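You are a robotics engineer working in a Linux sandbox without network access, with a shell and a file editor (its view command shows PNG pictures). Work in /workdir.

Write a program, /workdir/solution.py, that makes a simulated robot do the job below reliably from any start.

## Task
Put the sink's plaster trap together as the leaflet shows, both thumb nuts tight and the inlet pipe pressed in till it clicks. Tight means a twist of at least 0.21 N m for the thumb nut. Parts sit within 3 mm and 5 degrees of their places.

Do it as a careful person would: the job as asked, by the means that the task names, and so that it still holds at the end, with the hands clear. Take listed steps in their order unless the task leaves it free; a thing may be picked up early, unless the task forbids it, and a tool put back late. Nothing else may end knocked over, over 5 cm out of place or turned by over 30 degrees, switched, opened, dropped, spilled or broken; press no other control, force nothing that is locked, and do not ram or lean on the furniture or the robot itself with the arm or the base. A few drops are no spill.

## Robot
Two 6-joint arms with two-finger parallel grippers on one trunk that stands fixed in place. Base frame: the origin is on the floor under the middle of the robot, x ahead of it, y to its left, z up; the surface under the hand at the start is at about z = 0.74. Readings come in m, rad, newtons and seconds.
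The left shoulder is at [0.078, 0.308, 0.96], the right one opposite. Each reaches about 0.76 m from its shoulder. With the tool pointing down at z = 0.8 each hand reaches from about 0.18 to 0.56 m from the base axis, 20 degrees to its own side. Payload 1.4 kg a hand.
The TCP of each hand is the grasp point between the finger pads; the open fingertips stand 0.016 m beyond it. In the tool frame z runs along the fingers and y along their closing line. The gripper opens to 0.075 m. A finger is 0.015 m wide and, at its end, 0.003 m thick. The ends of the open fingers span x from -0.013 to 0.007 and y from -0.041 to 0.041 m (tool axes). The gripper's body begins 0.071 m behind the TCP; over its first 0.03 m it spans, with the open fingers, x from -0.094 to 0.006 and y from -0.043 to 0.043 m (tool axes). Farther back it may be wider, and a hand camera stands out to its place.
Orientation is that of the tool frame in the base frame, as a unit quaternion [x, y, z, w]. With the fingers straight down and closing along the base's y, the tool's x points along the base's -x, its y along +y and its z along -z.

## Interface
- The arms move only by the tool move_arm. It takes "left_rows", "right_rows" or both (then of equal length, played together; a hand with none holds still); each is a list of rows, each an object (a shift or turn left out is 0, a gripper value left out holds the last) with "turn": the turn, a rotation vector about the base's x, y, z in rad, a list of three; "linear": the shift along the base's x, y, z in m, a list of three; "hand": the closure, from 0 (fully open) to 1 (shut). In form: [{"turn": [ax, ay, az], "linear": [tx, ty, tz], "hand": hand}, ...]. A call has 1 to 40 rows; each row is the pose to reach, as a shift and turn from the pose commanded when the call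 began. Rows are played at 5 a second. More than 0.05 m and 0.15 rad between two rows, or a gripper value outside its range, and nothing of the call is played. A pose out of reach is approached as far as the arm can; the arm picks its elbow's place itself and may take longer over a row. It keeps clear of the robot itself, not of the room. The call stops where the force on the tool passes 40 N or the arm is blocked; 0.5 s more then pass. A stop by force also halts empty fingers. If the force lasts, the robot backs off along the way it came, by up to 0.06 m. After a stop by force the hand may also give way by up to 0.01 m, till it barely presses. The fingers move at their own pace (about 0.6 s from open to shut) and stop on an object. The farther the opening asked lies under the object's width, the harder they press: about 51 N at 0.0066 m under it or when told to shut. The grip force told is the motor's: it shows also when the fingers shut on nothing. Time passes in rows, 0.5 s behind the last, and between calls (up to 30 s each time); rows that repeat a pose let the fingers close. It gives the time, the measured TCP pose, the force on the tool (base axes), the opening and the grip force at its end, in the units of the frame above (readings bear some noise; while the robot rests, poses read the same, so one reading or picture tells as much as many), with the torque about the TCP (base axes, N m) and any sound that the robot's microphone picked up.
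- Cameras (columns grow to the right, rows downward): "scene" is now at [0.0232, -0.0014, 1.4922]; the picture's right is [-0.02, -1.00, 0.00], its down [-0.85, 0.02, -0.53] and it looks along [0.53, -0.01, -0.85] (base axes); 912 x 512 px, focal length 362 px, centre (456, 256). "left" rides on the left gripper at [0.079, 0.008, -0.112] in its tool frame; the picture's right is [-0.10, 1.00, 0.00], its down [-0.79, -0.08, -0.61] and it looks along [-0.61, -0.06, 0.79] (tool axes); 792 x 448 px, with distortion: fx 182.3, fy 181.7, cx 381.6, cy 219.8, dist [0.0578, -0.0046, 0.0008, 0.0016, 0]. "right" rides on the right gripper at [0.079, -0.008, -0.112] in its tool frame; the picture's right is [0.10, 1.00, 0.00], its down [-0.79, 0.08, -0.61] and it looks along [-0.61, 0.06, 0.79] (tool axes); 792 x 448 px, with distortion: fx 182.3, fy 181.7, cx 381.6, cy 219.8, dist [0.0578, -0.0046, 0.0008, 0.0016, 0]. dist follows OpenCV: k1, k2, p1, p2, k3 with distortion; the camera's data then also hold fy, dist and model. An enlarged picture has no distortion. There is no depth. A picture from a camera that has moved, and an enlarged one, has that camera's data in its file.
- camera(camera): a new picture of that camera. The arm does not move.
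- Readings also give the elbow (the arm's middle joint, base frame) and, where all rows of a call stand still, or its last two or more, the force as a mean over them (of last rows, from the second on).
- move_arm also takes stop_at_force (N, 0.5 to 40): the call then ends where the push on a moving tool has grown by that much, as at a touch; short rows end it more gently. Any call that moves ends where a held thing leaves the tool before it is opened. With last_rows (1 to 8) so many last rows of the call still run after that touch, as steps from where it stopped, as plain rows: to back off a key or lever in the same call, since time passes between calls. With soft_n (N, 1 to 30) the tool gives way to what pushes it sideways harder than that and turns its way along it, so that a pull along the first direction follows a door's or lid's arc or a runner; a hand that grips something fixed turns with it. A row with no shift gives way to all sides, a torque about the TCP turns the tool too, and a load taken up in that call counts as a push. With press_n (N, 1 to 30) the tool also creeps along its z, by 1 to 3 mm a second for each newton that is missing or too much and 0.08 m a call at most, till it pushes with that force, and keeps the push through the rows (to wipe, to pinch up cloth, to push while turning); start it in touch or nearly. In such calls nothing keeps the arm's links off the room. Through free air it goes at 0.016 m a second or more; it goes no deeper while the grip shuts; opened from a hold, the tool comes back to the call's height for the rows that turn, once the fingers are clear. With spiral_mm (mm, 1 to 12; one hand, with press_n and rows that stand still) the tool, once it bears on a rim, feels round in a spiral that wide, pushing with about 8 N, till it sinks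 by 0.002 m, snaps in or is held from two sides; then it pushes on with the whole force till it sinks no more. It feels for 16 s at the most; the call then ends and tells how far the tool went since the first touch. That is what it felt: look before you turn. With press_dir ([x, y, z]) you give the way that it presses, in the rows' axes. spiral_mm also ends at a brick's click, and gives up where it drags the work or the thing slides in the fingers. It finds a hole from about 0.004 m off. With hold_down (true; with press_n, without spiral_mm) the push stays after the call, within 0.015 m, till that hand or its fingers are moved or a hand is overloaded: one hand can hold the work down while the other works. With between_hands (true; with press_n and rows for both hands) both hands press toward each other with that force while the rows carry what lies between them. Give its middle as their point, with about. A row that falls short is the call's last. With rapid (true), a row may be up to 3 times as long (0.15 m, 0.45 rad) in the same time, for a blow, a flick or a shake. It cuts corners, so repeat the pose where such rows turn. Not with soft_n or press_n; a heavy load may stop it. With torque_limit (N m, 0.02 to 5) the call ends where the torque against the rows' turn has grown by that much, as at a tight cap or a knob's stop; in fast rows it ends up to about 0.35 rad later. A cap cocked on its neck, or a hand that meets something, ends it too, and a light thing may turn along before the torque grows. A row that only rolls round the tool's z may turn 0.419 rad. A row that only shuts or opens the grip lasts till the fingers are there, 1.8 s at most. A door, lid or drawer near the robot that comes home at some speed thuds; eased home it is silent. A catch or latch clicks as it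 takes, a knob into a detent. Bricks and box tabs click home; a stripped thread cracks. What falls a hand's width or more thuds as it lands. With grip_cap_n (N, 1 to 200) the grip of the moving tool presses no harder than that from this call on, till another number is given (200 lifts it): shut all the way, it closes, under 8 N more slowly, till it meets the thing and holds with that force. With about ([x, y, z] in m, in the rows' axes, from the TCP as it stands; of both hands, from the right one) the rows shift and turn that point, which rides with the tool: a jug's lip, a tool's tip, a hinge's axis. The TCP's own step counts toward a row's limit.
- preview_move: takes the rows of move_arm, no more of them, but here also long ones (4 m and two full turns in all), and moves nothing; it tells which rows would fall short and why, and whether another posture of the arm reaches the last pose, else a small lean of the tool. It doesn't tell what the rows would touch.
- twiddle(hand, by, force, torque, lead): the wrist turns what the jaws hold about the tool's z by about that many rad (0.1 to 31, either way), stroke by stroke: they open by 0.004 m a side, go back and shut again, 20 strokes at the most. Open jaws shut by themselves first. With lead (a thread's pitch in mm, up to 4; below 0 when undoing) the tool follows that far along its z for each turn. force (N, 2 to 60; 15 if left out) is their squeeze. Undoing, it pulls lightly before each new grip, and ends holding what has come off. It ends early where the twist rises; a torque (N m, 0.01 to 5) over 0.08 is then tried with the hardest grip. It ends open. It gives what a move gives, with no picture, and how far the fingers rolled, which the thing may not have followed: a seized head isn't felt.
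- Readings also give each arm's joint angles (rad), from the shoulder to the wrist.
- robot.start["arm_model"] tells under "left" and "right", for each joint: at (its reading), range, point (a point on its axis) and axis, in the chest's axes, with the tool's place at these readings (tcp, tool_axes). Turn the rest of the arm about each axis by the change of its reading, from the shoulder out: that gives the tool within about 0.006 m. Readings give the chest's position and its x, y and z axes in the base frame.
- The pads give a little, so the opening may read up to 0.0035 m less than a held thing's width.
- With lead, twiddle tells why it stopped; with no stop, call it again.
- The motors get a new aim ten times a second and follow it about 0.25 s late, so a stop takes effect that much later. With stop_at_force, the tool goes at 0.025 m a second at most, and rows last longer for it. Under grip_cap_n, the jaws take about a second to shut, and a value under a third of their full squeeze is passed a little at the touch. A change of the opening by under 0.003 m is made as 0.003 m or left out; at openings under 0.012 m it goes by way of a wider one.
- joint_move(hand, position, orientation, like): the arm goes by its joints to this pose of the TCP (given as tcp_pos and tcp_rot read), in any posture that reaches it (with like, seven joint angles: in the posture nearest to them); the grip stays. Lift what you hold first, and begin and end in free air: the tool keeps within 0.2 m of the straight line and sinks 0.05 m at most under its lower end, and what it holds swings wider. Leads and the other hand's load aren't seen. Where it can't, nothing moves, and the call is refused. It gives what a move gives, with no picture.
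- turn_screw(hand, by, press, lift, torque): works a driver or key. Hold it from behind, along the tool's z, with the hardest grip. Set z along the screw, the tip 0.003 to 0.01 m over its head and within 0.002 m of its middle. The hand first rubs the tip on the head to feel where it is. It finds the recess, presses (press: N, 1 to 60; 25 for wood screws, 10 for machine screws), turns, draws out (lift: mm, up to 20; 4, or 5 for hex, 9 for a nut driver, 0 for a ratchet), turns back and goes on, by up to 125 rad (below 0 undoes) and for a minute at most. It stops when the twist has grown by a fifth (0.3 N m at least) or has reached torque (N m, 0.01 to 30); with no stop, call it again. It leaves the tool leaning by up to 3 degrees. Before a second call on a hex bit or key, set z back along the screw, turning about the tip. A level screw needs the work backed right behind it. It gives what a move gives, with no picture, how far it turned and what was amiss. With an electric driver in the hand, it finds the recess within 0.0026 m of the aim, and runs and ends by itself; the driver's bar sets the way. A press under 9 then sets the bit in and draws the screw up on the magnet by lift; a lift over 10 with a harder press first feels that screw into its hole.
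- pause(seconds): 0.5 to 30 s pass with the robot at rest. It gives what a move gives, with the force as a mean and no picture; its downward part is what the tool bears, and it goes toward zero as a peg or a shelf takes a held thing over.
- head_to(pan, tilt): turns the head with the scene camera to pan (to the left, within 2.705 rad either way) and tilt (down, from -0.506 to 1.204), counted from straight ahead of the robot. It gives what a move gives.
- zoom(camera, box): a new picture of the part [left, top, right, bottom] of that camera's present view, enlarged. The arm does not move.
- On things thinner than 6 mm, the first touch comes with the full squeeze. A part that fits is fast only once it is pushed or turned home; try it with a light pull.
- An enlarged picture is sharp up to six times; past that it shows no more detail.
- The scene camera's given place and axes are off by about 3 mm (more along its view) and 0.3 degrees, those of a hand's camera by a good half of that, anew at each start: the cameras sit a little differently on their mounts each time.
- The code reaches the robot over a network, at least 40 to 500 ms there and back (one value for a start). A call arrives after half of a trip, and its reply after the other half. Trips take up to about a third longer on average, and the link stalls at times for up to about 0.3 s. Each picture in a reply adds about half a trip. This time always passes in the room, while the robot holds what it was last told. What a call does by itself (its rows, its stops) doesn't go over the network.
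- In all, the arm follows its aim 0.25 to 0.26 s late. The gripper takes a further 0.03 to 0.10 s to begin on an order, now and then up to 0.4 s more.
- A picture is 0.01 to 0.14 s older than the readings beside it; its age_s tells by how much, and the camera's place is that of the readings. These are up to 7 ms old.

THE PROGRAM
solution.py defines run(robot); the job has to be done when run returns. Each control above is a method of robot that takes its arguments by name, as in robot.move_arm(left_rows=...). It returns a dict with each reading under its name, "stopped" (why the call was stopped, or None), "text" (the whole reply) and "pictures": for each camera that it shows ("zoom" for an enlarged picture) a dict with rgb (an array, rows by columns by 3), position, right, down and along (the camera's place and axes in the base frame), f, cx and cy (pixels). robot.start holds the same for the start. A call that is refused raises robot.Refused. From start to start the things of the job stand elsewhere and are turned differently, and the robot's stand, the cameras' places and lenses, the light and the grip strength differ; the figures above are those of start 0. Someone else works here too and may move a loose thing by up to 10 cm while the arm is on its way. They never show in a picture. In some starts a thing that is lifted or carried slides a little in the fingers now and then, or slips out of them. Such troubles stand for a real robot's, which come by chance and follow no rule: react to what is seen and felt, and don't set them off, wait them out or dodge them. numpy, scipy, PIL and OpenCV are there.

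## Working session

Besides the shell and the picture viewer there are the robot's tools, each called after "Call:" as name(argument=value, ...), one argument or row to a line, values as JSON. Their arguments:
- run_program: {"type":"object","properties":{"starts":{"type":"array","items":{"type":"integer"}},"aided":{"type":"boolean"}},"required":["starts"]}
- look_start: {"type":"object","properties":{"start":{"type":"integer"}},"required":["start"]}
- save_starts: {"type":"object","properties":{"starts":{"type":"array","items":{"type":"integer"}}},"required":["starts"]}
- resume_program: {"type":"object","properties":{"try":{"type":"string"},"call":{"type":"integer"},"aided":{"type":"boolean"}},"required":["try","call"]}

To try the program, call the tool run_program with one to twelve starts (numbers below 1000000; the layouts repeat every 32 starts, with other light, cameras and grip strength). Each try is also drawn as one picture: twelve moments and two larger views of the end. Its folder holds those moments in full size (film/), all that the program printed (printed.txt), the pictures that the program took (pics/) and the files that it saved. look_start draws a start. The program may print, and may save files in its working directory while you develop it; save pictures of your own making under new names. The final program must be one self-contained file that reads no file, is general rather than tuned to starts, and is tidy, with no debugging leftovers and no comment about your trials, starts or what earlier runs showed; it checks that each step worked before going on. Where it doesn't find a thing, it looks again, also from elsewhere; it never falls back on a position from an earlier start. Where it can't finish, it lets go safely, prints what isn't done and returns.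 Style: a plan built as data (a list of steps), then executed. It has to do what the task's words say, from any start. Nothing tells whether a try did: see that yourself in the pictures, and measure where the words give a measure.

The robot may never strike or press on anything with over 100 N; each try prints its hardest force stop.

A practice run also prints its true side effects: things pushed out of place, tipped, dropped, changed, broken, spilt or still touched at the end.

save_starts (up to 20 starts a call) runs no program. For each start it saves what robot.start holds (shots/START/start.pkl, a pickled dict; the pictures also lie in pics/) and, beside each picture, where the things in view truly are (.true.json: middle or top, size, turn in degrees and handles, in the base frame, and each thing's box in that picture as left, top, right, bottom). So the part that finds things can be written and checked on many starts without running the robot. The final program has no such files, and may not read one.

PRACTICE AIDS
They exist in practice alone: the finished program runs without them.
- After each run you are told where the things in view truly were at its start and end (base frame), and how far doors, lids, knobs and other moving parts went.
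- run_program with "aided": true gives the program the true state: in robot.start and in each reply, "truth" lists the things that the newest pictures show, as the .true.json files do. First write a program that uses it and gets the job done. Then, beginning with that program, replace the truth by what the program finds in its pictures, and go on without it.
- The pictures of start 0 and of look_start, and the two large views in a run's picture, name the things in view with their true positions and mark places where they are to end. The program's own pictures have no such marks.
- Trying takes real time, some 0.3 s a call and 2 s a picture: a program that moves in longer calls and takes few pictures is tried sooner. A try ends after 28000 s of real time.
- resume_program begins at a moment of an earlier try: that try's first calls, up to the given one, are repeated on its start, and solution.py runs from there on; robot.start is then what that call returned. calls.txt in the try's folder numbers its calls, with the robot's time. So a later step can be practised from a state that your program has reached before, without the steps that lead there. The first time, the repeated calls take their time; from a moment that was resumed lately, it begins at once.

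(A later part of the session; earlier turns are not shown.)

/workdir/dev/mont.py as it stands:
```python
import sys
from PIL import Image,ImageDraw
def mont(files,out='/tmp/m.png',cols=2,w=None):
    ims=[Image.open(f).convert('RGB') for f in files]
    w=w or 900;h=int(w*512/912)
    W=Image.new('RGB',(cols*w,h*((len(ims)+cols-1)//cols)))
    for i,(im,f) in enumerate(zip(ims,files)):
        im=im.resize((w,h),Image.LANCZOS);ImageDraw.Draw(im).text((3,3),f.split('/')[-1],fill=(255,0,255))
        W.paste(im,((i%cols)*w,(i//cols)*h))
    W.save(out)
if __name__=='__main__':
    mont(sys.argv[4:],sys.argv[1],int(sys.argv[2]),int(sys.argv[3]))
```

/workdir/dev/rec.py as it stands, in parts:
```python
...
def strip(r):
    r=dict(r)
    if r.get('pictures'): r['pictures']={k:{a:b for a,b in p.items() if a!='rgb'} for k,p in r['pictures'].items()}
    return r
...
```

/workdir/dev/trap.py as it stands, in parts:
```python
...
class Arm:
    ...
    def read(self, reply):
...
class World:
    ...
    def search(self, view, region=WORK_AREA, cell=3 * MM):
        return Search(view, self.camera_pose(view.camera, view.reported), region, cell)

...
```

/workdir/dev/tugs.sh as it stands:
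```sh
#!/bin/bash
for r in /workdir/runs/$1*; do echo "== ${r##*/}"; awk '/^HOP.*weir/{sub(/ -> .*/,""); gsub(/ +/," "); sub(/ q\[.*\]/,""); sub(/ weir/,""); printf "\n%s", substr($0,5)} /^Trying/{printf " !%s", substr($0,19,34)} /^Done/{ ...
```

```bash
cd /workdir; ls runs | grep 045; python3 dev/lg.py 045_start203 100 225 -b | cut -c1-200 | head -120; dev/tugs.sh 045 | cut -c1-200 | tail -60
```

```text
045_start162
045_start166
045_start171
045_start194
045_start198
045_start203
045_start59
045_start91
== 045_start203
anchor #106 l at [167.3 471.5 1039.3] err [1.3 0.2 0.9] behind [-0.4 -0.4 -0.4 0.5 0.5 0. ] lead [-0. 0.1 -0.1 -0.2 -0. -0.1]
ck 106  off blue weir -0.0 True
Done: slide the blue weir into its slots.
HOP right tank take(377.4 -27.4 826.9 y94.0 t0.1) spare 90 -> spot (355.0 -120.0 740.0 y169.0 t0.0) spare 108
anchor #109 r at [376. -28.3 871.9] err [-1.4 -0.8 0. ] behind [-0.1 0.8 -0.7 -0.4 0.1 -0.6] lead [-0.3 0.1 0.2 -0.1 -0.1 0. ]
anchor #120 r at [201.3 -458.2 1038.5] err [-0.5 -0.2 0.1] behind [-0.4 -0.6 0.9 -0.1 -0.2 -0.1] lead [-0.3 0.1 0.2 -0.2 -0.1 -0.1]
ck 120  HOP right green weir skew 39 take(735.9 -43.2 795.0 y90.0 t62.9) spare 15 -> seat (303.9 -111.8 789.0 y-9.7 t0.0) spare 14
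anchor #123 r at [736.5 -43.8 842.3] err [0.5 -0.6 2.3] behind [0. 0.9 -0.4 -0.5 -0.3 -0.3] lead [-0.3 0.1 0.2 -0.2 -0.1 -0.1]
bear #135 r at [785. -36.3 988. ] err [0. 0. 0.] F [-2.6 -0.1 0. ] w 0.0 STOP stopped in row 8 (right hand): the held thing left the tool; the commanded pose is now the measured one
TROUBLE lift the green weir is not in the fingers
Trying again: the green weir is not in the fingers.
anchor #141 r at [198.5 -458.2 1039.6] err [-2.3 0.9 0.1] behind [-0.3 -0.3 0.4 -0. -0.2 0.3] lead [-0.3 0.1 0.2 -0.2 -0.1 -0.1]
ck 141  HOP right green weir skew 39 take(731.7 -19.9 794.6 y95.6 t65.8) spare 19 -> seat (303.9 -111.8 789.0 y-9.7 t0.0) spare 15
anchor #144 r at [738.4 -18.6 847.3] err [3.1 1.3 7.3] behind [-0.1 0.9 -0.1 0.4 -0.7 -0.6] lead [-0.3 0.1 0.2 -0.2 -0.1 -0.1]
bear #158 r at [762.5 -16.7 913.7] err [0. 0. 0.] F [-1.2 0.2 -0.3] w 0.0 STOP stopped in row 4 (right hand): the held thing left the tool; the commanded pose is now the measured one
TROUBLE lift the green weir is not in the fingers
Trying again: the green weir is not in the fingers.
anchor #164 r at [197.8 -458.4 1039.3] err [-2.7 1.4 0. ] behind [-0.3 -0.4 0.5 -0.3 -0.3 -0.1] lead [-0.3 0.1 0.2 -0.2 -0.1 -0.1]
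ck 164  Trying again: there is no way to bring the green weir to its place.
ck 166  Trying again: there is no way to bring the green weir to its place.
ck 168  anchor #171 l at [297.6 189.1 961.2] err [3.6 -1.7 -3. ] behind [0.7 -0.5 0.8 -0.3 0.7 1. ] lead [0.1 -0.2 0. -0. -0. 0.3]
anchor #173 l at [359.5 208.3 912.8] err [2.5 -0. -0.5] behind [0.1 -1.1 0.9 -0.2 1.2 1.3] lead [0.2 -0.4 0.1 0.1 0.2 0.5]
anchor #176 l at [168.5 469. 1041. ] err [3.5 -2.3 2.4] behind [-0.7 -0.2 -0.3 0.8 0.1 -0.7] lead [0.1 -0.2 0.2 0.1 0.3 0.2]
HOP right tank take(368.5 -54.5 827.3 y80.3 t10.0) spare 74 -> spot (430.0 -90.0 740.0 y-129.7 t0.0) spare 100
anchor #177 r at [367.1 -56.1 871. ] err [-1.4 -1.6 -1.3] behind [0. 1.2 -1.6 0.3 0.2 -0.7] lead [-0.3 0.2 -0.1 0. -0.1 -0.2]
anchor #191 r at [199. -460.1 1037.5] err [-1.3 -0.1 -1. ] behind [-0.1 -0.5 0.5 0.1 -0.1 0.3] lead [-0.1 0.2 -0.1 -0. 0. -0.2]
ck 191  anchor #195 l at [295. 191.8 964.8] err [1. 1. 0.6] behind [1.2 0.2 0.7 -0.3 1.1 1.5] lead [0.3 -0.2 0.2 0.2 0.3 0.5]
anchor #197 l at [357.6 208.4 911.6] err [0.6 0.1 -1.8] behind [0.2 -1.1 1. -0.4 1.2 1. ] lead [0.4 -0.4 0.3 0.1 0.5 0.6]
anchor #200 l at [168.1 469.4 1037.6] err [2.7 -2.3 -0.4] behind [-0.6 -0.1 -0.9 1.2 0.1 -0.8] lead [0.2 -0.2 0.1 0.3 0.5 0.3]
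HOP left green weir skew 27 take(700.8 104.8 794.2 y-83.1 t66.6) spare 39 -> seat (393.9 -138.2 789.1 y-131.8 t0.0) spare 89
anchor #201 l at [710.6 97.8 852.5] err [3.9 -9. 12.3] behind [-0.1 -0.7 3.1 -2.1 0.2 0.1] lead [0.2 -0.2 0.1 0.3 0.5 0.3]
TROUBLE slide the left arm does not reach the place
Trying again: the left arm does not reach the place.
anchor #205 l at [164.9 470.7 1035.5] err [-0.1 -1.3 -2.2] behind [-0.5 -0.8 0.4 0.9 0.8 0.5] lead [0.1 -0.2 -0. 0.3 0.5 0.2]
ck 205  HOP right green weir skew 42 take(736.9 -1.9 800.0 y89.9 t59.1) spare -4 -> seat (393.9 -138.2 789.1 y-131.8 t0.0) spare 54
anchor #208 r at [737.9 -8.7 840. ] err [1.3 -0.3 0.4] behind [0.1 0.4 0.2 -0.6 -0.4 -0.3] lead [-0.1 0.2 -0.1 -0. 0. -0.2]
TROUBLE take the fingers miss the green weir
Trying again: the fingers miss the green weir.
anchor #216 r at [198.3 -462.3 1037.9] err [-1.5 -1. -0.7] behind [-0.1 -0.5 0.5 0.1 -0.1 0.3] lead [-0.1 0.2 -0.1 -0. -0.1 -0.1]
ck 216  Trying again: there is no way to bring the green weir to its place.
ck 219  Trying again: there is no way to bring the green weir to its place.
Traceback (most recent call last):
File "/workdir/dev/hooks.py", line 125, in harness
f.carry_out(steps);print('FINAL #%d'%robot.n)
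~~~~~~~~~~~^^^^^^^
File "/workdir/dev/trap.py", line 2222, in carry_out
raise Trouble("too many tries")
trap.Trouble: too many tries
== 045_start162
left yellow skew 18 take(653.8 51.9 805.1 y-93.1 t61.3) spare 31 tugs: #60(705 937)3.9 #61(638 880)3.9 OK
left blue skew 27 take(692.6 51.6 814.3 y-92.4 t66.8) spare 20 tugs: #88(735 986)3.9 #89(676 893)3.9 OK
left green skew 42 take(730.2 50.1 794.8 y-90.3 t64.2) spare 7 tugs: #119(775 983)3.5 #120(714 878)3.5 OK
== 045_start166
left yellow skew 15 take(658.3 46.3 804.7 y-93.5 t64.5) spare 29 tugs: #71(701 930)3.9 #72(644 883)3.9 OK
left blue skew 27 take(696.5 45.8 814.3 y-91.9 t66.7) spare 27 tugs: #101(743 966)3.9 #102(684 890)3.9 OK
left green skew 39 take(734.5 44.7 795.1 y-89.5 t62.6) spare 7 tugs: #128(783 978)3.6 #129(724 891)3.6 OK
== 045_start171
left yellow skew 30 take(646.1 49.3 808.4 y-92.2 t60.3) spare 43 tugs: #54(698 978)4.0 #55(630 884)4.0 OK
left blue skew 36 take(685.1 49.2 813.8 y-90.4 t71.0) spare 6 !left arm does not reach the place.
right blue skew 21 take(680.8 -44.6 813.9 y104.8 t70.3) spare 38 tugs: #104(729 943)4.0 #105(675 899)4.0 OK
right green skew 39 take(724.3 -43.8 795.1 y89.6 t62.5) spare 12 tugs: #131(774 998)3.6 #132(713 891)3.6 !right arm does not reach the place OK
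== 045_start194
left yellow skew 18 take(658.1 48.2 805.1 y-92.8 t61.3) spare 31 tugs: #57(706 933)4.0 #58(643 884)4.0 OK
left blue skew 27 take(696.8 47.9 814.2 y-93.6 t67.1) spare 24 tugs: #89(743 957)4.0 #90(682 887)4.0 OK
left green skew 42 take(734.3 46.6 794.9 y-89.1 t63.6) spare 7 tugs: #119(784 1015)3.9 #120(720 878)3.9 OK
== 045_start198
left yellow skew 18 take(658.9 45.2 805.8 y-92.3 t56.7) spare 32 tugs: #77(714 936)4.0 #78(646 888)4.0 OK
left blue skew 24 take(697.6 45.3 814.5 y-91.2 t65.8) spare 18 tugs: #101(741 977)3.6 #102(681 895)3.6 OK
left green skew 39 take(735.5 44.1 795.0 y-89.9 t62.8) spare 9 tugs: #128(785 961)4.0 #129(723 889)4.0 OK
== 045_start203
left yellow skew 30 take(657.6 50.0 808.4 y-90.2 t59.4) spare 37 tugs: #62(715 971)4.0 #63(644 889)4.0 OK
left blue skew 39 take(696.6 49.5 814.4 y-91.9 t67.2) spare 12 tugs: #92(746 988)4.0 #93(680 876)4.0 OK
right green skew 39 take(735.9 -43.2 795.0 y90.0 t62.9) spare 15 tugs: #135(785 988)0.0S #136(725 892)0.0 !green weir is not in the fingers.
right green skew 39 take(731.7 -19.9 794.6 y95.6 t65.8) spare 19 tugs: #158(762 914)0.0S #159(720 876)0.0 !green weir is not in the fingers. !e is no way to bring the green wei !e is no way to bring t
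left green skew 27 take(700.8 104.8 794.2 y-83.1 t66.6) spare 39 !left arm does not reach the place.
right green skew 42 take(736.9 -1.9 800.0 y89.9 t59.1) spare -4 !fingers miss the green weir. !e is no way to bring the green wei !e is no way to bring the green wei
== 045_start59
right yellow skew 24 take(661.2 -47.3 807.3 y90.0 t45.6) spare 33 tugs: #72(652 808)5.6S #73(762 1008)4.0 #74(659 921)4.0 OK
left blue skew 27 take(700.8 45.9 814.8 y-92.2 t63.4) spare 20 tugs: #98(746 966)4.0 #99(687 893)4.0 OK
left green skew 42 take(738.5 44.7 794.9 y-90.0 t64.1) spare 10 tugs: #131(787 988)3.7 #132(724 874)3.7 OK
== 045_start91
left yellow skew 18 take(653.7 50.9 805.1 y-92.5 t61.3) spare 32 tugs: #75(705 933)3.9 #76(642 883)3.9 OK
left blue skew 24 take(692.9 50.9 814.1 y-92.1 t68.7) spare 19 !blue weir is not where it was.
left blue skew 24 take(698.1 50.8 814.3 y-81.0 t66.6) spare 3 tugs: #112(737 946)3.9 #113(677 888)3.9 OK
left green skew 36 take(730.4 50.2 794.6 y-89.4 t65.2) spare 3 !left arm does not reach the place.
left green skew 36 take(728.8 50.3 796.6 y-97.6 t71.0) spare 15 !left arm does not reach the place.
right green skew 42 take(728.0 -41.7 795.7 y94.5 t59.5) spare 25 tugs: #152(779 981)0.0S #153(722 904)0.0 !green weir is not in the fingers.
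left green skew 39 take(734.4 62.2 795.3 y-85.6 t60.7) spare -3 tugs: #183(779 980)3.6 #184(713 875)3.6 OK
```

```bash
cd /workdir; cat dev/tru.py; python3 dev/lg.py 045_start203 120 141 -v | cut -c1-260 | head -60; cat dev/hooks.py
```

```text
"""tru.py run from to name...: true poses at each picture"""
import sys,rec,numpy as np
run=sys.argv[1];lo,hi=int(sys.argv[2]),int(sys.argv[3]);names=sys.argv[4:]
L=rec.load('/workdir/runs/'+run);first=len(open('/workdir/runs/'+run+'/calls.txt').readlines())-(len(L)-1);last={}
for k,(n,kw,r) in enumerate(L):
    if not lo<=k+first<=hi or not r.get('truth'): continue
    T=r['truth'];T=T if isinstance(T,list) else T.get('things',[])
    out=[]
    for t in T:
        if any(x in t['name'] for x in names):
            s='%s (%s) y%s t%s'%(t['name'],' '.join('%.0f'%(1000*c) for c in t.get('centre',t.get('top'))),t.get('yaw'),t.get('tilt'))
            key=t['name']+str([u for u in T if u['name']==t['name']].index(t))
            if last.get(key)!=s: out.append(s)
            last[key]=s
    if out: print('#%d'%(k+first),' | '.join(out))
== 045_start203
go #120 r at [201.3 -458.2 1038.5] err [-0.5 -0.2 0.1] F [0.2 0.5 1.1] w 38.0
anchor #120 r at [201.3 -458.2 1038.5] err [-0.5 -0.2 0.1] behind [-0.4 -0.6 0.9 -0.1 -0.2 -0.1] lead [-0.3 0.1 0.2 -0.2 -0.1 -0.1]
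WITHDRAW
CHECKPOINT 120
STOCK
 . #121 scene tank: sup 0.52 shown 0.88 d [2.1 -0.9 0.1] r 1.4
 . #122 scene tank: sup 0.54 shown 0.88 d [2.1 -0.8 0.3] r 1.4
 . #121 scene lid: sup 0.61 shown 1.00 d [-0. 0.1 0. ] r 0.0
 . #121 scene green weir: sup 0.64 shown 0.82 d [1.4 0.1 -0. ] r 2.9
 . #121 scene basket: sup 0.58 shown 1.00 d [0.1 0. -0.1] r 0.0
 . #121 scene first nut: sup 0.65 shown 1.00 d [0.1 0.1 -0.4] r 0.0
 . #121 scene second nut: sup 0.63 shown 1.00 d [-0. -0.1 -0.3] r 0.1
 . #121 scene pipe: sup 0.56 shown 0.94 d [-0.1 0.1 -0.1] r 0.3
known tank(357.1 -120.8 740.0 y170.3 t0.0) lid(730.3 161.0 740.0 y-179.0 t0.1) blue weir(384.7 -125.5 744.0 y170.3 t0.0) yellow weir(344.3 -118.7 744.0 y170.3 t0.0) green weir(741.1 2.9 746.0 y-0.1 t0.1) basket(347.4 81.7 740.0 y0.1 t0.1) first nut(310.1 170.7
AT #122 06:42:39 cpu 46
HOP right green weir skew 39 take(735.9 -43.2 795.0 y90.0 t62.9) q[17. 78. 41. 0. 65. -39.] spare 15 -> seat (303.9 -111.8 789.0 y-9.7 t0.0) q[7. -4. 153. 7. 39. -62.] spare 14
 TAKE
 go #123 r at [736.5 -43.8 842.3] err [0.5 -0.6 2.3] F [-12.3 -4. 2. ] w 44.9
 anchor #123 r at [736.5 -43.8 842.3] err [0.5 -0.6 2.3] behind [0. 0.9 -0.4 -0.5 -0.3 -0.3] lead [-0.3 0.1 0.2 -0.2 -0.1 -0.1]
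 . #124 right green weir: sup 0.48 shown 0.85 d [2.4 -1.1 3.7] r 5.7
 . #124 right green weir: sup 0.48 shown 0.85 d [2.4 -1.1 3.7] r 5.7
 slide #125 r at [737.2 -44.7 816.3] err [-0.2 -1. 0.7] F [-6.5 -2.1 2. ] w 44.9
 . #126 right green weir: sup 0.50 shown 0.69 d [2.4 1.1 4. ] r 0.3
 slide #127 r at [738.7 -46.5 799.8] err [1.1 -3. 3.8] F [-6.7 -2. 1.7] w 44.9
 slide #128 r at [734.2 -45.9 796.7] err [-3.3 -2.4 -14. ] F [-0.9 -0.8 -0.9] w 44.9
 slide #129 r at [740.3 -43.4 798. ] err [2.9 0.1 2.2] F [-4.2 -1.2 0.2] w 44.9
 slide #130 r at [734.6 -45.3 796.4] err [-2.9 -1.9 -14.2] F [4.8 1.6 -2.1] w 44.9
 slide #131 r at [742.6 -43.3 806.3] err [5.3 0.1 10.8] F [-1.6 -0.6 1.3] w 44.9
 slide #132 r at [731.3 -45.4 788.1] err [-6. -2. -22.3] F [5.4 1.5 -1.6] w 44.9
 slide #133 r at [736.7 -43.5 791.9] err [-0.5 -0.2 -3.4] F [-8.1 -2.3 1.9] w 44.9
 grip #134 r at [730.1 -36.7 792.7] err [-7.3 6.7 -2.9] F [-5. -2.6 2.5] w 8.6
 LIFT
 WORK_LOOSE
 bear #135 r at [785. -36.3 988. ] err [0. 0. 0.] F [-2.6 -0.1 0. ] w 0.0 STOP stopped in row 8 (right hand): the held thing left the tool; the commanded pose is now the measured one
 bear #136 r at [724.6 -46.7 891.6] err [0.6 -3.3 5.7] F [-4.1 -2.2 0.3] w 0.0
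 TROUBLE lift the green weir is not in the fingers
Trying again: the green weir is not in the fingers.
WITHDRAW
 grip #138 r at [727. -44.3 908.2] err [3. -0.8 12.6] F [-5. -2.2 -0.4] w 11.9
 go #140 r at [199.5 -458.9 1039.1] err [-1.2 0.2 -0.4] F [1.5 -0.8 0.7] w 11.9
 anchor #141 r at [198.5 -458.2 1039.6] err [-2.3 0.9 0.1] behind [-0.3 -0.3 0.4 -0. -0.2 0.3] lead [-0.3 0.1 0.2 -0.2 -0.1 -0.1]
CHECKPOINT 141
STOCK
"""Development logging and overlays, patched onto trap.py."""
import sys,time,pickle,os,numpy as np,cv2,trap
from trap import *
from PIL import Image
np.set_printoptions(precision=1,suppress=True,linewidth=170)
KEEP={'dir':None,'depth':0}
def short(T): return '(%.1f %.1f %.1f y%.1f t%.1f)'%(*(T[:3,3]*1000),yaw_of(T)/DEG,tilt_of(T)/DEG)
def say(*a): print('  '*KEEP['depth']+' '.join(map(str,a)))
def overlay(view,items,path):
    im=np.clip(view.rgb,0,255).astype(np.uint8).copy()
    for pixels,col in items:
        for u in pixels:
            if abs(u).max()<3000: cv2.circle(im,(int(u[0]*16),int(u[1]*16)),14,col,-1,cv2.LINE_AA,4)
    Image.fromarray(im).save(path,quality=88)
def show(h,tank):
    if h is None: return 'NONE'
    t=h.part.pose()@h.grasp.take;g=(h.goal if h.step is None else tank.pose()@h.goal);gt=g@h.grasp.hold
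    return '%s %s take%s q%s spare %.0f -> %s %s q%s spare %.0f'%(h.arm.side,h.part.name+(' skew %d'%h.grasp.skew if h.grasp.skew else ''),short(t@spin(Y,np.pi)),h.arm.reach(t)[0]/DEG//1,h.arm.reach(t)[1]*1000,'seat' if h.step else 'spot',short(g),h.arm.reach(gt)[0]/DEG//1,h.arm.reach(gt)[1]*1000)
def wrap(cls,name,before=None,after=None):
    if not hasattr(cls,name): return
    f=getattr(cls,name)
    def g(self,*a,**k):
        if before: say(before(self,*a,**k));KEEP['depth']+=1
        try: r=f(self,*a,**k)
        except Trouble as e:
            if not getattr(e,'told',0): say('TROUBLE',name,e);e.told=1
            raise
        finally: KEEP['depth']-=bool(before)
        if after:
            m=after(self,r,*a,**k)
            if m: say(m)
        return r
    setattr(cls,name,g)
def armstate(a,r,what):
    n=getattr(a.world.robot,'n',0);s='%s #%d %s at %s err %s'%(what,n,a.side[0],a.pose()[:3,3]*1000,(a.pose()-a.target())[:3,3]*1000)
    if r: s+=' F %s w %.1f'%(np.array(r[a.side+'_wrist_force']),a.opening*1000)+(' STOP '+r['stopped'] if r['stopped'] else '')
    if r and r.get('heard'): s+=' sound '+str(r['heard'])
    w=a.world
    if a.held and a.held is not w.tank and w.tank.local is not None and a.held.local is not None:
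        T=inv(w.tank.pose())@a.held.pose()
        if np.abs(T[:2,3]).max()<.1: s+=' in tank '+short(T)
    return s
def install(save=None):
    KEEP['dir']=save
    fit0=World.fit;pic0=World.picture
    def picture(self,*a,**k):
        v=pic0(self,*a,**k);v.n=getattr(self.robot,'n',0);v.items=[];return v
    def fit(self,view,part):
        pred=self.prediction(view,part)[0]();f=fit0(self,view,part)
        if f is None: say('. #%d %s %s: none'%(getattr(view,'n',0),view.camera,part.name));return f
        if KEEP['dir'] and hasattr(view,'n'):
            solids=[c.cell_contents for c in self.hider(view,[part]).__closure__][0]
            names={id(p.shape):p.name for p in self.parts}
            pickle.dump(dict(n=view.n,part=part.name,camera=view.camera,pred=pred,C=f.C,support=f.support,cov=1.5*self.belief.uncertainty(*self.prediction(view,part))+np.diag(spread(.3,.15)**2),cam=self.camera_pose(view.camera,view.reported),solids=[(names.get(id(sh)) or (sh.boxes,sh.tubes),T) for sh,T in solids]),open(KEEP['dir']+'/fits.pkl','ab'))
        m=part.shape.middle;d=(apply(f.C,m)-apply(pred,m))@self.camera_pose(view.camera,view.reported)[:3,:3].T
        say('. #%d %s %s: sup %.2f shown %.2f d %s r %.1f'%(getattr(view,'n',0),view.camera,part.name,f.support,f.shown,d*1000,part.shape.turn_between(pred,f.C)/DEG))
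        if KEEP['dir'] and hasattr(view,'items'):
            view.items=[i for i in view.items if i[2] is not part]+[(edge_model(view,part.shape,f.C,self.hider(view,[part]))[0],(255,0,255) if f.support>SEEN else (255,0,0),part)]
            overlay(view,[i[:2] for i in view.items],'%s/o%04d.jpg'%(KEEP['dir'],view.n))
        return f
    World.fit=fit;World.picture=picture
    for name in('go','slide','shake','grip','bear'): wrap(Arm,name,after=lambda s,r,*a,name=name,**k:armstate(s,r,name))
    if not hasattr(trap,'Fitter'): return
    for name in('take','work_loose','lift','seat','set_down','drag','release','survey','enter','lower','stroke','screw','press','withdraw','hunt','inspect'): wrap(Fitter,name,before=lambda s,*a,name=name,**k:name.upper())
    wrap(Fitter,'make',before=lambda s,h:'HOP '+show(h,s.tank))
    wrap(Arm,'anchor',after=lambda s,r:armstate(s,None,'anchor')+' behind %s lead %s'%(s.behind()/DEG,s.lead[:,0]/DEG))
    wrap(Arm,'roll_torque',after=lambda s,r,reply:'> %.0f:%.2f'%(s.roll(),r))
    wrap(Fitter,'inspect',after=lambda s,r,step:'off %s %s %s'%(step.part.name,step.part.parent is s.tank and round(s.height(step)/MM,1),step.done))
    wrap(Fitter,'survey',after=lambda s,r,a:'offsets %s base %s'%(a.offsets()/DEG,a.belief[a.side+' base']/spread(1,1)))
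    wrap(World,'take_stock',before=lambda s,*a:'STOCK',after=lambda s,r,*a:'known '+' '.join(p.name+short(p.pose()) for p in s.known())+' clutter %d'%len(s.clutter))
def checkpoint(f,extra=None):
    r=f.world.robot;f.world.robot=None;pickle.dump((f,extra),open('ck_%d.pkl'%r.n,'wb'));f.world.robot=r;say('CHECKPOINT',r.n)
def restore(run,n,robot):
    f,extra=pickle.load(open('/workdir/runs/%s/ck_%d.pkl'%(run,n),'rb'));f.world.robot=robot;robot.n=n;f.planner=Planner(f.world)
    if not hasattr(f,'unsurveyed'): f.unsurveyed=[]
    f.hops=f.troubles=0
    class Stub: start=pickle.load(open('/workdir/shots/0/start.pkl','rb'))
    for p,q in zip(f.world.parts,World(Stub).parts): p.shape,p.rests,p.sway=q.shape,(q.rests if len(q.rests) else p.rests),q.sway
    return f,extra
def fits(run,folder=None):
    """The dumped fits of a run, each with its view() and hidden()."""
    import rec
    class Stub: start=pickle.load(open('/workdir/shots/0/start.pkl','rb'))
    shapes={p.name:p.shape for p in World(Stub).parts};L=rec.load('/workdir/runs/'+run)
    first=len(open('/workdir/runs/'+run+'/calls.txt').readlines())-(len(L)-1);out=[];f=open((folder or '/workdir/runs/'+run+'/ov')+'/fits.pkl','rb')
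    while True:
        try: d=pickle.load(f)
        except EOFError: return out
        def solid(x):
            if isinstance(x,str): return shapes[x]
            s=Shape();s.boxes,s.tubes=x;return s
        d['shape']=shapes[d['part']]
        d['view']=lambda d=d:View(d['camera'],list(rec.filled(L[d['n']-first][2])['pictures'].values())[0])
        d['hidden']=lambda points,d=d:np.any([solid(x).hides(apply(T,points),T[:3,3]) for x,T in d['solids']],0)
        out.append(d)
def truth(w,*names):
    r=w.call('camera',camera='scene');T=r.get('truth') or [];T=T if isinstance(T,list) else T.get('things',[])
    tank=[t for t in T if t['name']=='trap tank']
    if not tank: return say('truth: no tank')
    B=on_table(*tank[0]['centre'][:2],tank[0]['yaw']*DEG)@pose((-.0135,0,0))
    say('TRUTH tank',tank[0]['centre'],tank[0]['yaw'],tank[0]['tilt'],'|',' '.join('%s %s y%s t%s'%(t['name'],apply(inv(B),t['centre'])*1000,t['yaw'],t['tilt']) for t in T if any(n in t['name'] for n in names) and np.abs(apply(inv(B),t['centre'])[:2]).max()<.1))
def harness(robot,resume=None,skip=(),checks=True,upto=9,most=5000):
    """Runs the real job with logging; resume=(run,n) goes on from a checkpoint."""
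    import rec,traceback
    out=sys.stdout;sys.stdout=open('log.txt','w',buffering=1);os.mkdir('ov');install('ov');robot=rec.Recorder(robot)
    stock=World.take_stock;box={}
    def take_stock(w):
        if checks and not box.pop('fresh',0): checkpoint(box['f'],box['steps'])
        stock(w)
    World.take_stock=take_stock
    try:
        if resume:
            f,steps=restore(*resume,robot);box['fresh']=1;new=assembly(f.world)
            if isinstance(steps,list):
                old={x.name:x for x in steps};steps=[s for s in new if s.name in old]
                for s in steps: s.done=getattr(old[s.name],'done',False)
            else: steps=[s for s in new if s.part.parent is not f.tank]
        else: f=Fitter(robot);steps=assembly(f.world);f.begin()
        steps[:]=[s for s in steps if s.part.name not in skip];box.update(f=f,steps=steps)
        advance=Fitter.advance
        def limited(self,steps):
            if steps[0].number>upto or robot.n>most: steps.clear()
            else: say('AT #%d'%robot.n,time.strftime('%H:%M:%S'),'cpu %.0f'%time.process_time());advance(self,steps)
        Fitter.advance=limited
        f.carry_out(steps);print('FINAL #%d'%robot.n)
    except Exception: traceback.print_exc(limit=-3,file=sys.stdout)
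```

```bash
cd /workdir/dev; python3 tru.py 045_start203 120 225 weir lid | cut -c1-250; cat tck.py; python3 lg.py 045_start203 160 222 -v | grep -E "green|known|lid" | cut -c1-330 | head -50
```

```text
"""tck.py run:ck ...: plans the rest of a job offline from a checkpoint."""
import os;os.environ['OMP_NUM_THREADS']='1'
import sys,time,pickle
from trap import *
import hooks,tplan
def plan(name):
    run,n=name.split(':')
    class R: pass
    f,old=hooks.restore(run,int(n),R());w=f.world;P=f.planner;steps=[s for s in assembly(w) if s.name in [x.name for x in old] and s.part.parent is not w.tank];out=[];worst=0
    while steps and len(out)<30:
        t=time.time();P.easiest_first(steps);s=steps[0]
        if not s.part.known(): out.append('MISSING '+s.part.name);steps.pop(0);continue
        try: h=P.next_hop(steps)
        except Trouble: out.append('NONE '+s.part.name+hooks.short(s.part.pose()));steps.pop(0);continue
        worst=max(worst,time.time()-t);out.append(tplan.brief(h,P))
        if h.step: h.part.put(w.tank.pose()@s.seat,spread(1,1),w.tank);steps.pop(0)
        else: h.part.put(h.goal,loose(1,1))
    return '== %s (%d hops, %.0fs) '%(name,len(out),worst)+' '.join(out)
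if __name__=='__main__':
    from multiprocessing import Pool
    for l in Pool(2).imap(plan,sys.argv[1:]): print(l,flush=True)
 . #165 scene lid: sup 0.59 shown 1.00 d [-0.1 0.7 0.1] r 0.1
 . #166 scene green weir: sup 0.49 shown 0.88 d [-0.6 1.9 -0.1] r 2.6
 . #166 scene green weir: sup 0.49 shown 0.88 d [-0.5 2. -0.1] r 2.6
known tank(357.1 -120.9 740.0 y170.3 t0.0) lid(730.5 161.1 740.0 y-179.0 t0.1) blue weir(384.7 -125.6 744.0 y170.3 t0.0) yellow weir(344.3 -118.7 744.0 y170.3 t0.0) green weir(743.3 44.1 746.0 y7.7 t2.0) basket(347.4 81.7 740.0 y0.4 t0.1) first nut(310.2 170.7 740.0 y-0.0 t0.0) second nut(310.8 -8.1 740.0 y-0.0 t0.0) pipe(415.8 
Trying again: there is no way to bring the green weir to its place.
 . #167 scene lid: sup 0.59 shown 0.99 d [-0.1 0.7 0.1] r 0.1
 . #167 scene green weir: sup 0.43 shown 0.88 d [0. -0.8 -0.2] r 0.3
 . #168 scene green weir: sup 0.50 shown 0.88 d [0.1 0. -0.1] r 0.1
 . #168 scene green weir: sup 0.48 shown 0.87 d [0.8 -4.1 -0.2] r 0.2
known tank(357.1 -120.9 740.0 y170.3 t0.0) lid(730.5 161.1 740.0 y-179.0 t0.1) blue weir(384.7 -125.6 744.0 y170.3 t0.0) yellow weir(344.3 -118.7 744.0 y170.3 t0.0) green weir(743.4 44.1 746.0 y7.7 t2.0) basket(347.4 81.7 740.0 y0.4 t0.1) first nut(310.2 170.7 740.0 y-0.0 t0.0) second nut(310.8 -8.1 740.0 y-0.0 t0.0) pipe(415.8 
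Trying again: there is no way to bring the green weir to its place.
 . #169 scene lid: sup 0.59 shown 0.99 d [-0.1 0.7 0.1] r 0.1
 . #169 scene green weir: sup 0.43 shown 0.88 d [-0. -0.7 -0.2] r 0.2
 . #170 scene green weir: sup 0.49 shown 0.88 d [0.1 0. -0.1] r 0.1
 . #170 scene green weir: sup 0.50 shown 0.88 d [0.1 -0. -0.1] r 0.2
known tank(357.1 -120.9 740.0 y170.3 t0.0) lid(730.5 161.1 740.0 y-179.0 t0.1) blue weir(384.7 -125.6 744.0 y170.3 t0.0) yellow weir(344.3 -118.7 744.0 y170.3 t0.0) green weir(743.4 44.1 746.0 y7.7 t2.0) basket(347.4 81.7 740.0 y0.4 t0.1) first nut(310.2 170.8 740.0 y-0.0 t0.0) second nut(310.8 -8.1 740.0 y-0.0 t0.0) pipe(415.8 
 . #175 left green weir: sup 0.26 shown 0.88 d [-0.2 1.8 6.5] r 7.5
 . #175 left green weir: sup 0.44 shown 0.80 d [9.8 -7. 1.2] r 34.6
 slide #179 r at [366. -57.8 843.1] err [-2. -3.4 -4.3] F [2.2 0.8 1.1] w 51.2
 slide #182 r at [367.4 -59.1 826.3] err [-0.7 -4.5 -1.1] F [-1.2 -0.5 1. ] w 51.2
 slide #186 r at [379.9 -51.8 826.4] err [1.3 -3.1 -1.8] F [2.3 2.2 0.4] w 27.7
 slide #187 r at [379.5 -51.8 825.5] err [-0. -3.6 0.4] F [2.5 2.3 4.7] w 27.7
 . #192 scene lid: sup 0.58 shown 0.97 d [-0. 0.7 0.1] r 0.1
 . #192 scene green weir: sup 0.48 shown 0.86 d [9.6 -10. 0.3] r 11.2
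 . #194 scene green weir: sup 0.13 shown 0.87 d [2.6 -11.1 2. ] r 5.4
 . #194 scene green weir: sup 0.59 shown 0.84 d [13.9 -9.9 -1.6] r 18.0
known tank(429.8 -97.9 740.1 y-131.8 t0.0) lid(730.6 161.1 740.0 y-179.0 t0.1) blue weir(448.5 -77.0 744.1 y-131.8 t0.0) yellow weir(421.1 -107.6 744.1 y-131.8 t0.0) green weir(737.0 37.6 746.6 y0.0 t8.2) basket(347.4 81.7 740.0 y0.5 t0.1) first nut(310.2 170.7 740.0 y-0.0 t0.0) second nut(310.8 -8.1 740.0 y-0.0 t0.0) pipe(415.8
 . #199 left green weir: sup 0.42 shown 0.93 d [4.9 3.3 3.3] r 7.8
 . #199 left green weir: sup 0.42 shown 0.93 d [3.5 5.9 3.4] r 7.9
HOP left green weir skew 27 take(700.8 104.8 794.2 y-83.1 t66.6) q[13. 71. 58. -15. 68. -32.] spare 39 -> seat (393.9 -138.2 789.1 y-131.8 t0.0) q[55. 33. 115. -27. 101. 6.] spare 89
 . #202 left green weir: sup 0.26 shown 0.94 d [6.3 -6.4 6.4] r 11.2
 . #202 left green weir: sup 0.28 shown 0.94 d [20.6 11.4 -1.4] r 4.2
 . #202 left green weir: sup 0.21 shown 0.94 d [20.6 -9.4 1.8] r 12.8
 . #202 left green weir: sup 0.59 shown 0.86 d [22.1 -11.4 -0.9] r 20.6
 TROUBLE slide the left arm does not reach the place
 . #206 scene lid: sup 0.58 shown 0.99 d [-0. 0.7 0.1] r 0.1
 . #206 scene green weir: sup 0.65 shown 0.85 d [-0.2 -10.6 0.7] r 2.1
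 . #207 scene green weir: sup 0.68 shown 0.86 d [-1.7 -10.7 1.2] r 1.4
known tank(429.8 -97.9 740.1 y-131.8 t0.0) lid(730.6 161.1 740.0 y-179.0 t0.1) blue weir(448.4 -77.0 744.1 y-131.8 t0.0) yellow weir(421.1 -107.6 744.1 y-131.8 t0.0) green weir(741.7 37.6 745.7 y0.3 t7.2) basket(347.4 81.7 740.0 y0.6 t0.1) first nut(310.2 170.7 740.0 y-0.0 t0.0) second nut(310.8 -8.1 740.0 y-0.0 t0.0) pipe(415.8
HOP right green weir skew 42 take(736.9 -1.9 800.0 y89.9 t59.1) q[22. 90. 13. 17. 75. -41.] spare -4 -> seat (393.9 -138.2 789.1 y-131.8 t0.0) q[51. 26. 113. 44. 143. 95.] spare 54
 . #209 right green weir: sup 0.68 shown 0.75 d [2.5 0.8 -0.1] r 0.8
 slide #210 r at [738.4 -7.6 814.1] err [1.2 0.9 0.3] F [1. -0.6 1.3] w 44.6
 . #211 right green weir: sup 0.70 shown 0.60 d [0.3 1.3 -0.5] r 0.1
 slide #212 r at [738.2 -8.7 796. ] err [0.9 -0.4 2.6] F [-1.1 -1.1 0. ] w 44.6
 TROUBLE take the fingers miss the green weir
Trying again: the fingers miss the green weir.
 . #217 scene lid: sup 0.12 shown 1.00 d [-0.4 0. 0.1] r 0.3
 . #218 scene lid: sup 0.09 shown 0.99 d [-0.2 -0.2 0.2] r 1.0
 . #218 scene lid: sup 0.56 shown 1.00 d [-0.5 15.7 -0.2] r 1.3
 . #217 scene green weir: sup 0.24 shown 0.86 d [0.8 -0.2 0.5] r 1.9
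```

```bash
cd /workdir/dev; R=../runs/045_start203; ls $R $R/film | head -50; python3 mont.py /tmp/m.png 3 620 $R/ov/o0143.jpg $R/ov/o0166.jpg $R/ov/o0175.jpg $R/ov/o0202.jpg $R/ov/o0207.jpg $R/ov/o0211.jpg 2>&1 | tail -1
```

```text
../runs/045_start203:
calls.txt
ck_106.pkl
ck_120.pkl
ck_141.pkl
ck_164.pkl
ck_166.pkl
ck_168.pkl
ck_191.pkl
ck_205.pkl
ck_216.pkl
ck_219.pkl
ck_25.pkl
ck_50.pkl
ck_76.pkl
film
film.png
log.txt
ov
pics
printed.txt
rec.pkl
solution.py

../runs/045_start203/film:
00_0s.png
01_23s.png
02_37s.png
03_61s.png
04_96s.png
05_133s.png
06_179s.png
07_218s.png
08_277s.png
09_345s.png
10_404s.png
11_506s.png
```

View /tmp/m.png

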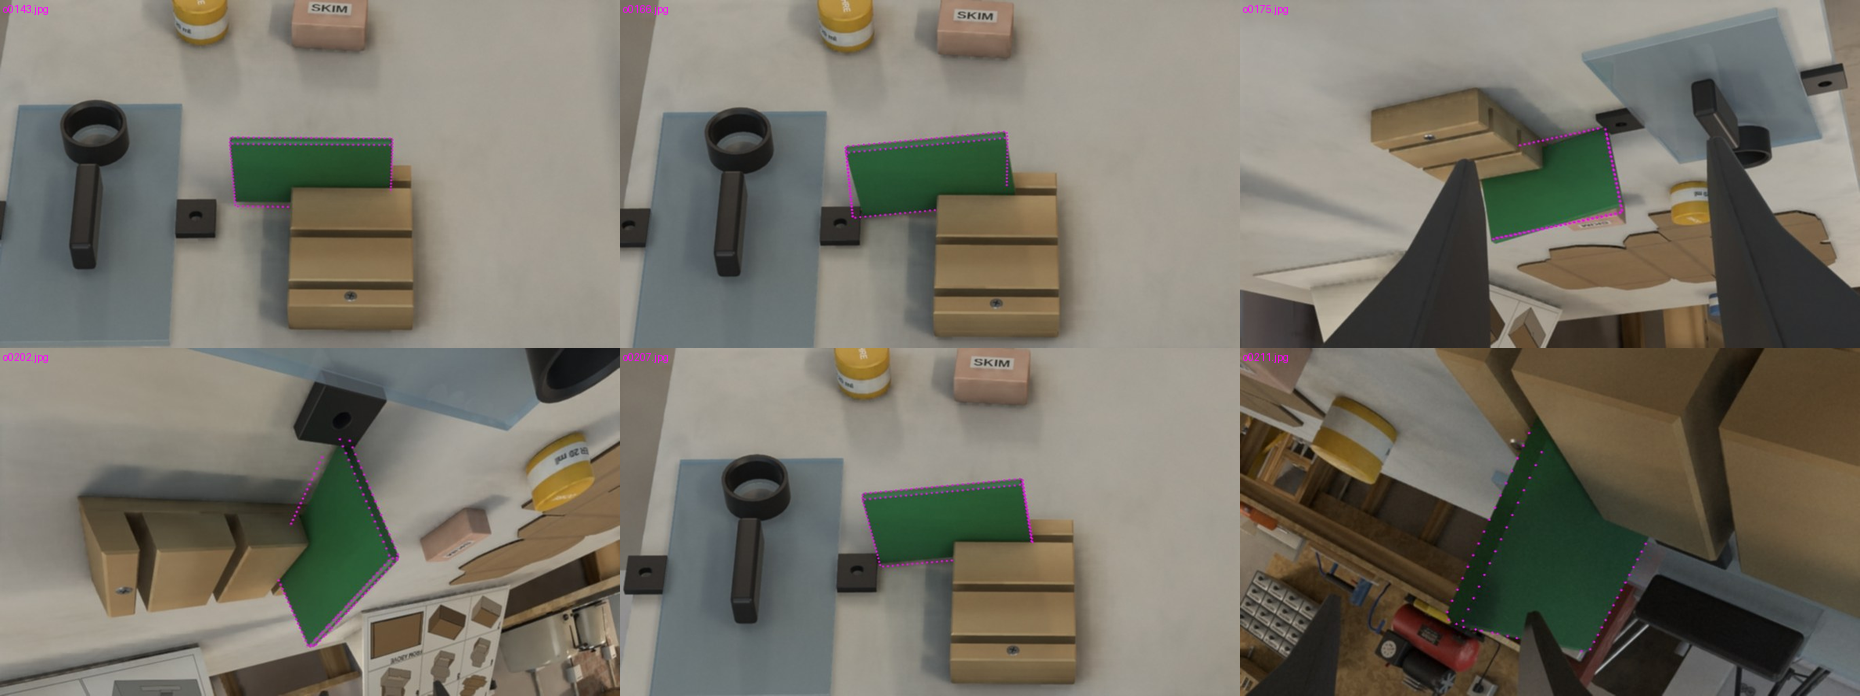

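```bash
cd /workdir/runs; python3 - <<'EOF'
import re,glob
for d in sorted(glob.glob('04[345]_start*')):
    try: L=open(d+'/log.txt').read().split('\n')
    except: continue
    for i,l in enumerate(L):
        m=re.search(r'HOP (\w+) (\w+) weir skew (\d+) take\((.*?)\) q\[(.*?)\]',l)
        if not m or int(m.group(3))<30: continue
        g=None;last=None;res='?'
        for k in range(i+1,min(i+80,len(L))):
            s=L[k].strip()
            if s.startswith('HOP'): break
            if s.startswith('slide') and g is None: last=s
            if s.startswith('grip') and g is None: g=s
            if s.startswith('bear') and res=='?': res=re.search(r'w [\d.]+',s).group(0)
        if g: print(d[-8:],m.group(1)[0],m.group(2)[0],m.group(3),'(',m.group(4),')',re.sub(' +',' ',m.group(5)),'|',re.search(r'err \[.*?\]',last).group(0),'|',re.search(r'err.*',g).group(0),'->',res)
EOF
```

```text
_start27 r g 36 ( 738.1 -52.6 795.2 y89.9 t61.6 )  16. 81. 32. 7. 62. -40. | err [0.8 0.8 1.7] | err [ 1.5  3.9 10.3] F [-9.4 -2.2  1.3] w 8.4 -> w 3.8
start162 l g 42 ( 730.2 50.1 794.8 y-90.3 t64.2 )  18. 82. 34. 0. 68. -37. | err [ 0.5 -0.5  2.2] | err [-3.2 -5.3  2.3] F [-1.5  1.9  2.8] w 12.5 -> w 3.5
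start166 l g 39 ( 734.5 44.7 795.1 y-89.5 t62.6 )  16. 81. 33. 5. 65. -39. | err [-0.1 -0.2  1.4] | err [-4.4 -6.   1.3] F [-8.   3.6  4.6] w 13.3 -> w 3.6
start171 l y 30 ( 646.1 49.3 808.4 y-92.2 t60.3 )  17. 66. 60. -2. 59. -42. | err [-0.2  0.1 -0.8] | err [-3.2 -3.6  1.7] F [-1.3  2.7  3.5] w 9.9 -> w 4.0
start171 l b 36 ( 685.1 49.2 813.8 y-90.4 t71.0 )  15. 76. 47. -11. 56. -29. | err [-0.8 -0.5  0.7] | err [-0.6 -0.4 -1.5] F [-3.7  0.2  2.6] w 56.8 -> ?
start171 r g 39 ( 724.3 -43.8 795.1 y89.6 t62.5 )  17. 79. 38. 1. 65. -39. | err [ 1.1 -1.1  2.2] | err [-3.6  5.   3.3] F [-4.  -2.9  3.4] w 9.9 -> w 3.6
start194 l g 42 ( 734.3 46.6 794.9 y-89.1 t63.6 )  18. 83. 32. 2. 68. -37. | err [-1.1  0.3 -1.1] | err [-5.7 -6.   0.2] F [-9.7  5.2  5. ] w 13.8 -> w 3.9
start198 l g 39 ( 735.5 44.1 795.0 y-89.9 t62.8 )  16. 81. 35. 4. 65. -39. | err [-0.4  1.2 -1.1] | err [-5.3 -3.8 -0.5] F [3.1 1.3 2.4] w 13.2 -> w 4.0
start203 l y 30 ( 657.6 50.0 808.4 y-90.2 t59.4 )  17. 67. 57. 1. 58. -42. | err [ 1.  -1.5  4.7] | err [-4.2 -1.1 -1.8] F [-2.8  2.5  2. ] w 9.6 -> w 4.0
start203 l b 39 ( 696.6 49.5 814.4 y-91.9 t67.2 )  16. 74. 48. -7. 62. -34. | err [-0.  -1.1  1.2] | err [-4.  -4.4 -1. ] F [-2.6  3.5  2.1] w 13.2 -> w 4.0
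start203 r g 39 ( 735.9 -43.2 795.0 y90.0 t62.9 )  17. 78. 41. 0. 65. -39. | err [-0.5 -0.2 -3.4] | err [-7.3  6.7 -2.9] F [-5.  -2.6  2.5] w 8.6 -> w 0.0
start203 r g 39 ( 731.7 -19.9 794.6 y95.6 t65.8 )  19. 77. 45. -8. 68. -38. | err [0.8 1.  3.1] | err [-1.1  4.4  4.7] F [-3.9 -2.4  3.3] w 8.9 -> w 0.0
start203 r g 42 ( 736.9 -1.9 800.0 y89.9 t59.1 )  22. 90. 13. 17. 75. -41. | err [ 0.9 -0.4  2.6] | err [-1.3 -1.5 -5. ] F [-3.7 -1.7  1.4] w 0.0 -> ?
_start59 l g 42 ( 738.5 44.7 794.9 y-90.0 t64.1 )  17. 81. 36. 0. 68. -38. | err [0.9 0.1 2.8] | err [-5.  -7.2  3.1] F [-9.5  5.3  3.5] w 13.7 -> w 3.7
_start91 l g 36 ( 730.4 50.2 794.6 y-89.4 t65.2 )  15. 85. 27. 5. 59. -36. | err [-0.4  1.2 -2.4] | err [-0.9  1.3 -4.1] F [ 2.4 -0.7  0.6] w 56.8 -> ?Traceback (most recent call last):
  File "<stdin>", line 15, in <module>
    return _compile(pattern, flags).search(string)
           ~~~~~~~~~~~~~~~~~~~~~~~~~~~~~~~^^^^^^^^
TypeError: expected string or bytes-like object, got 'NoneType'
```

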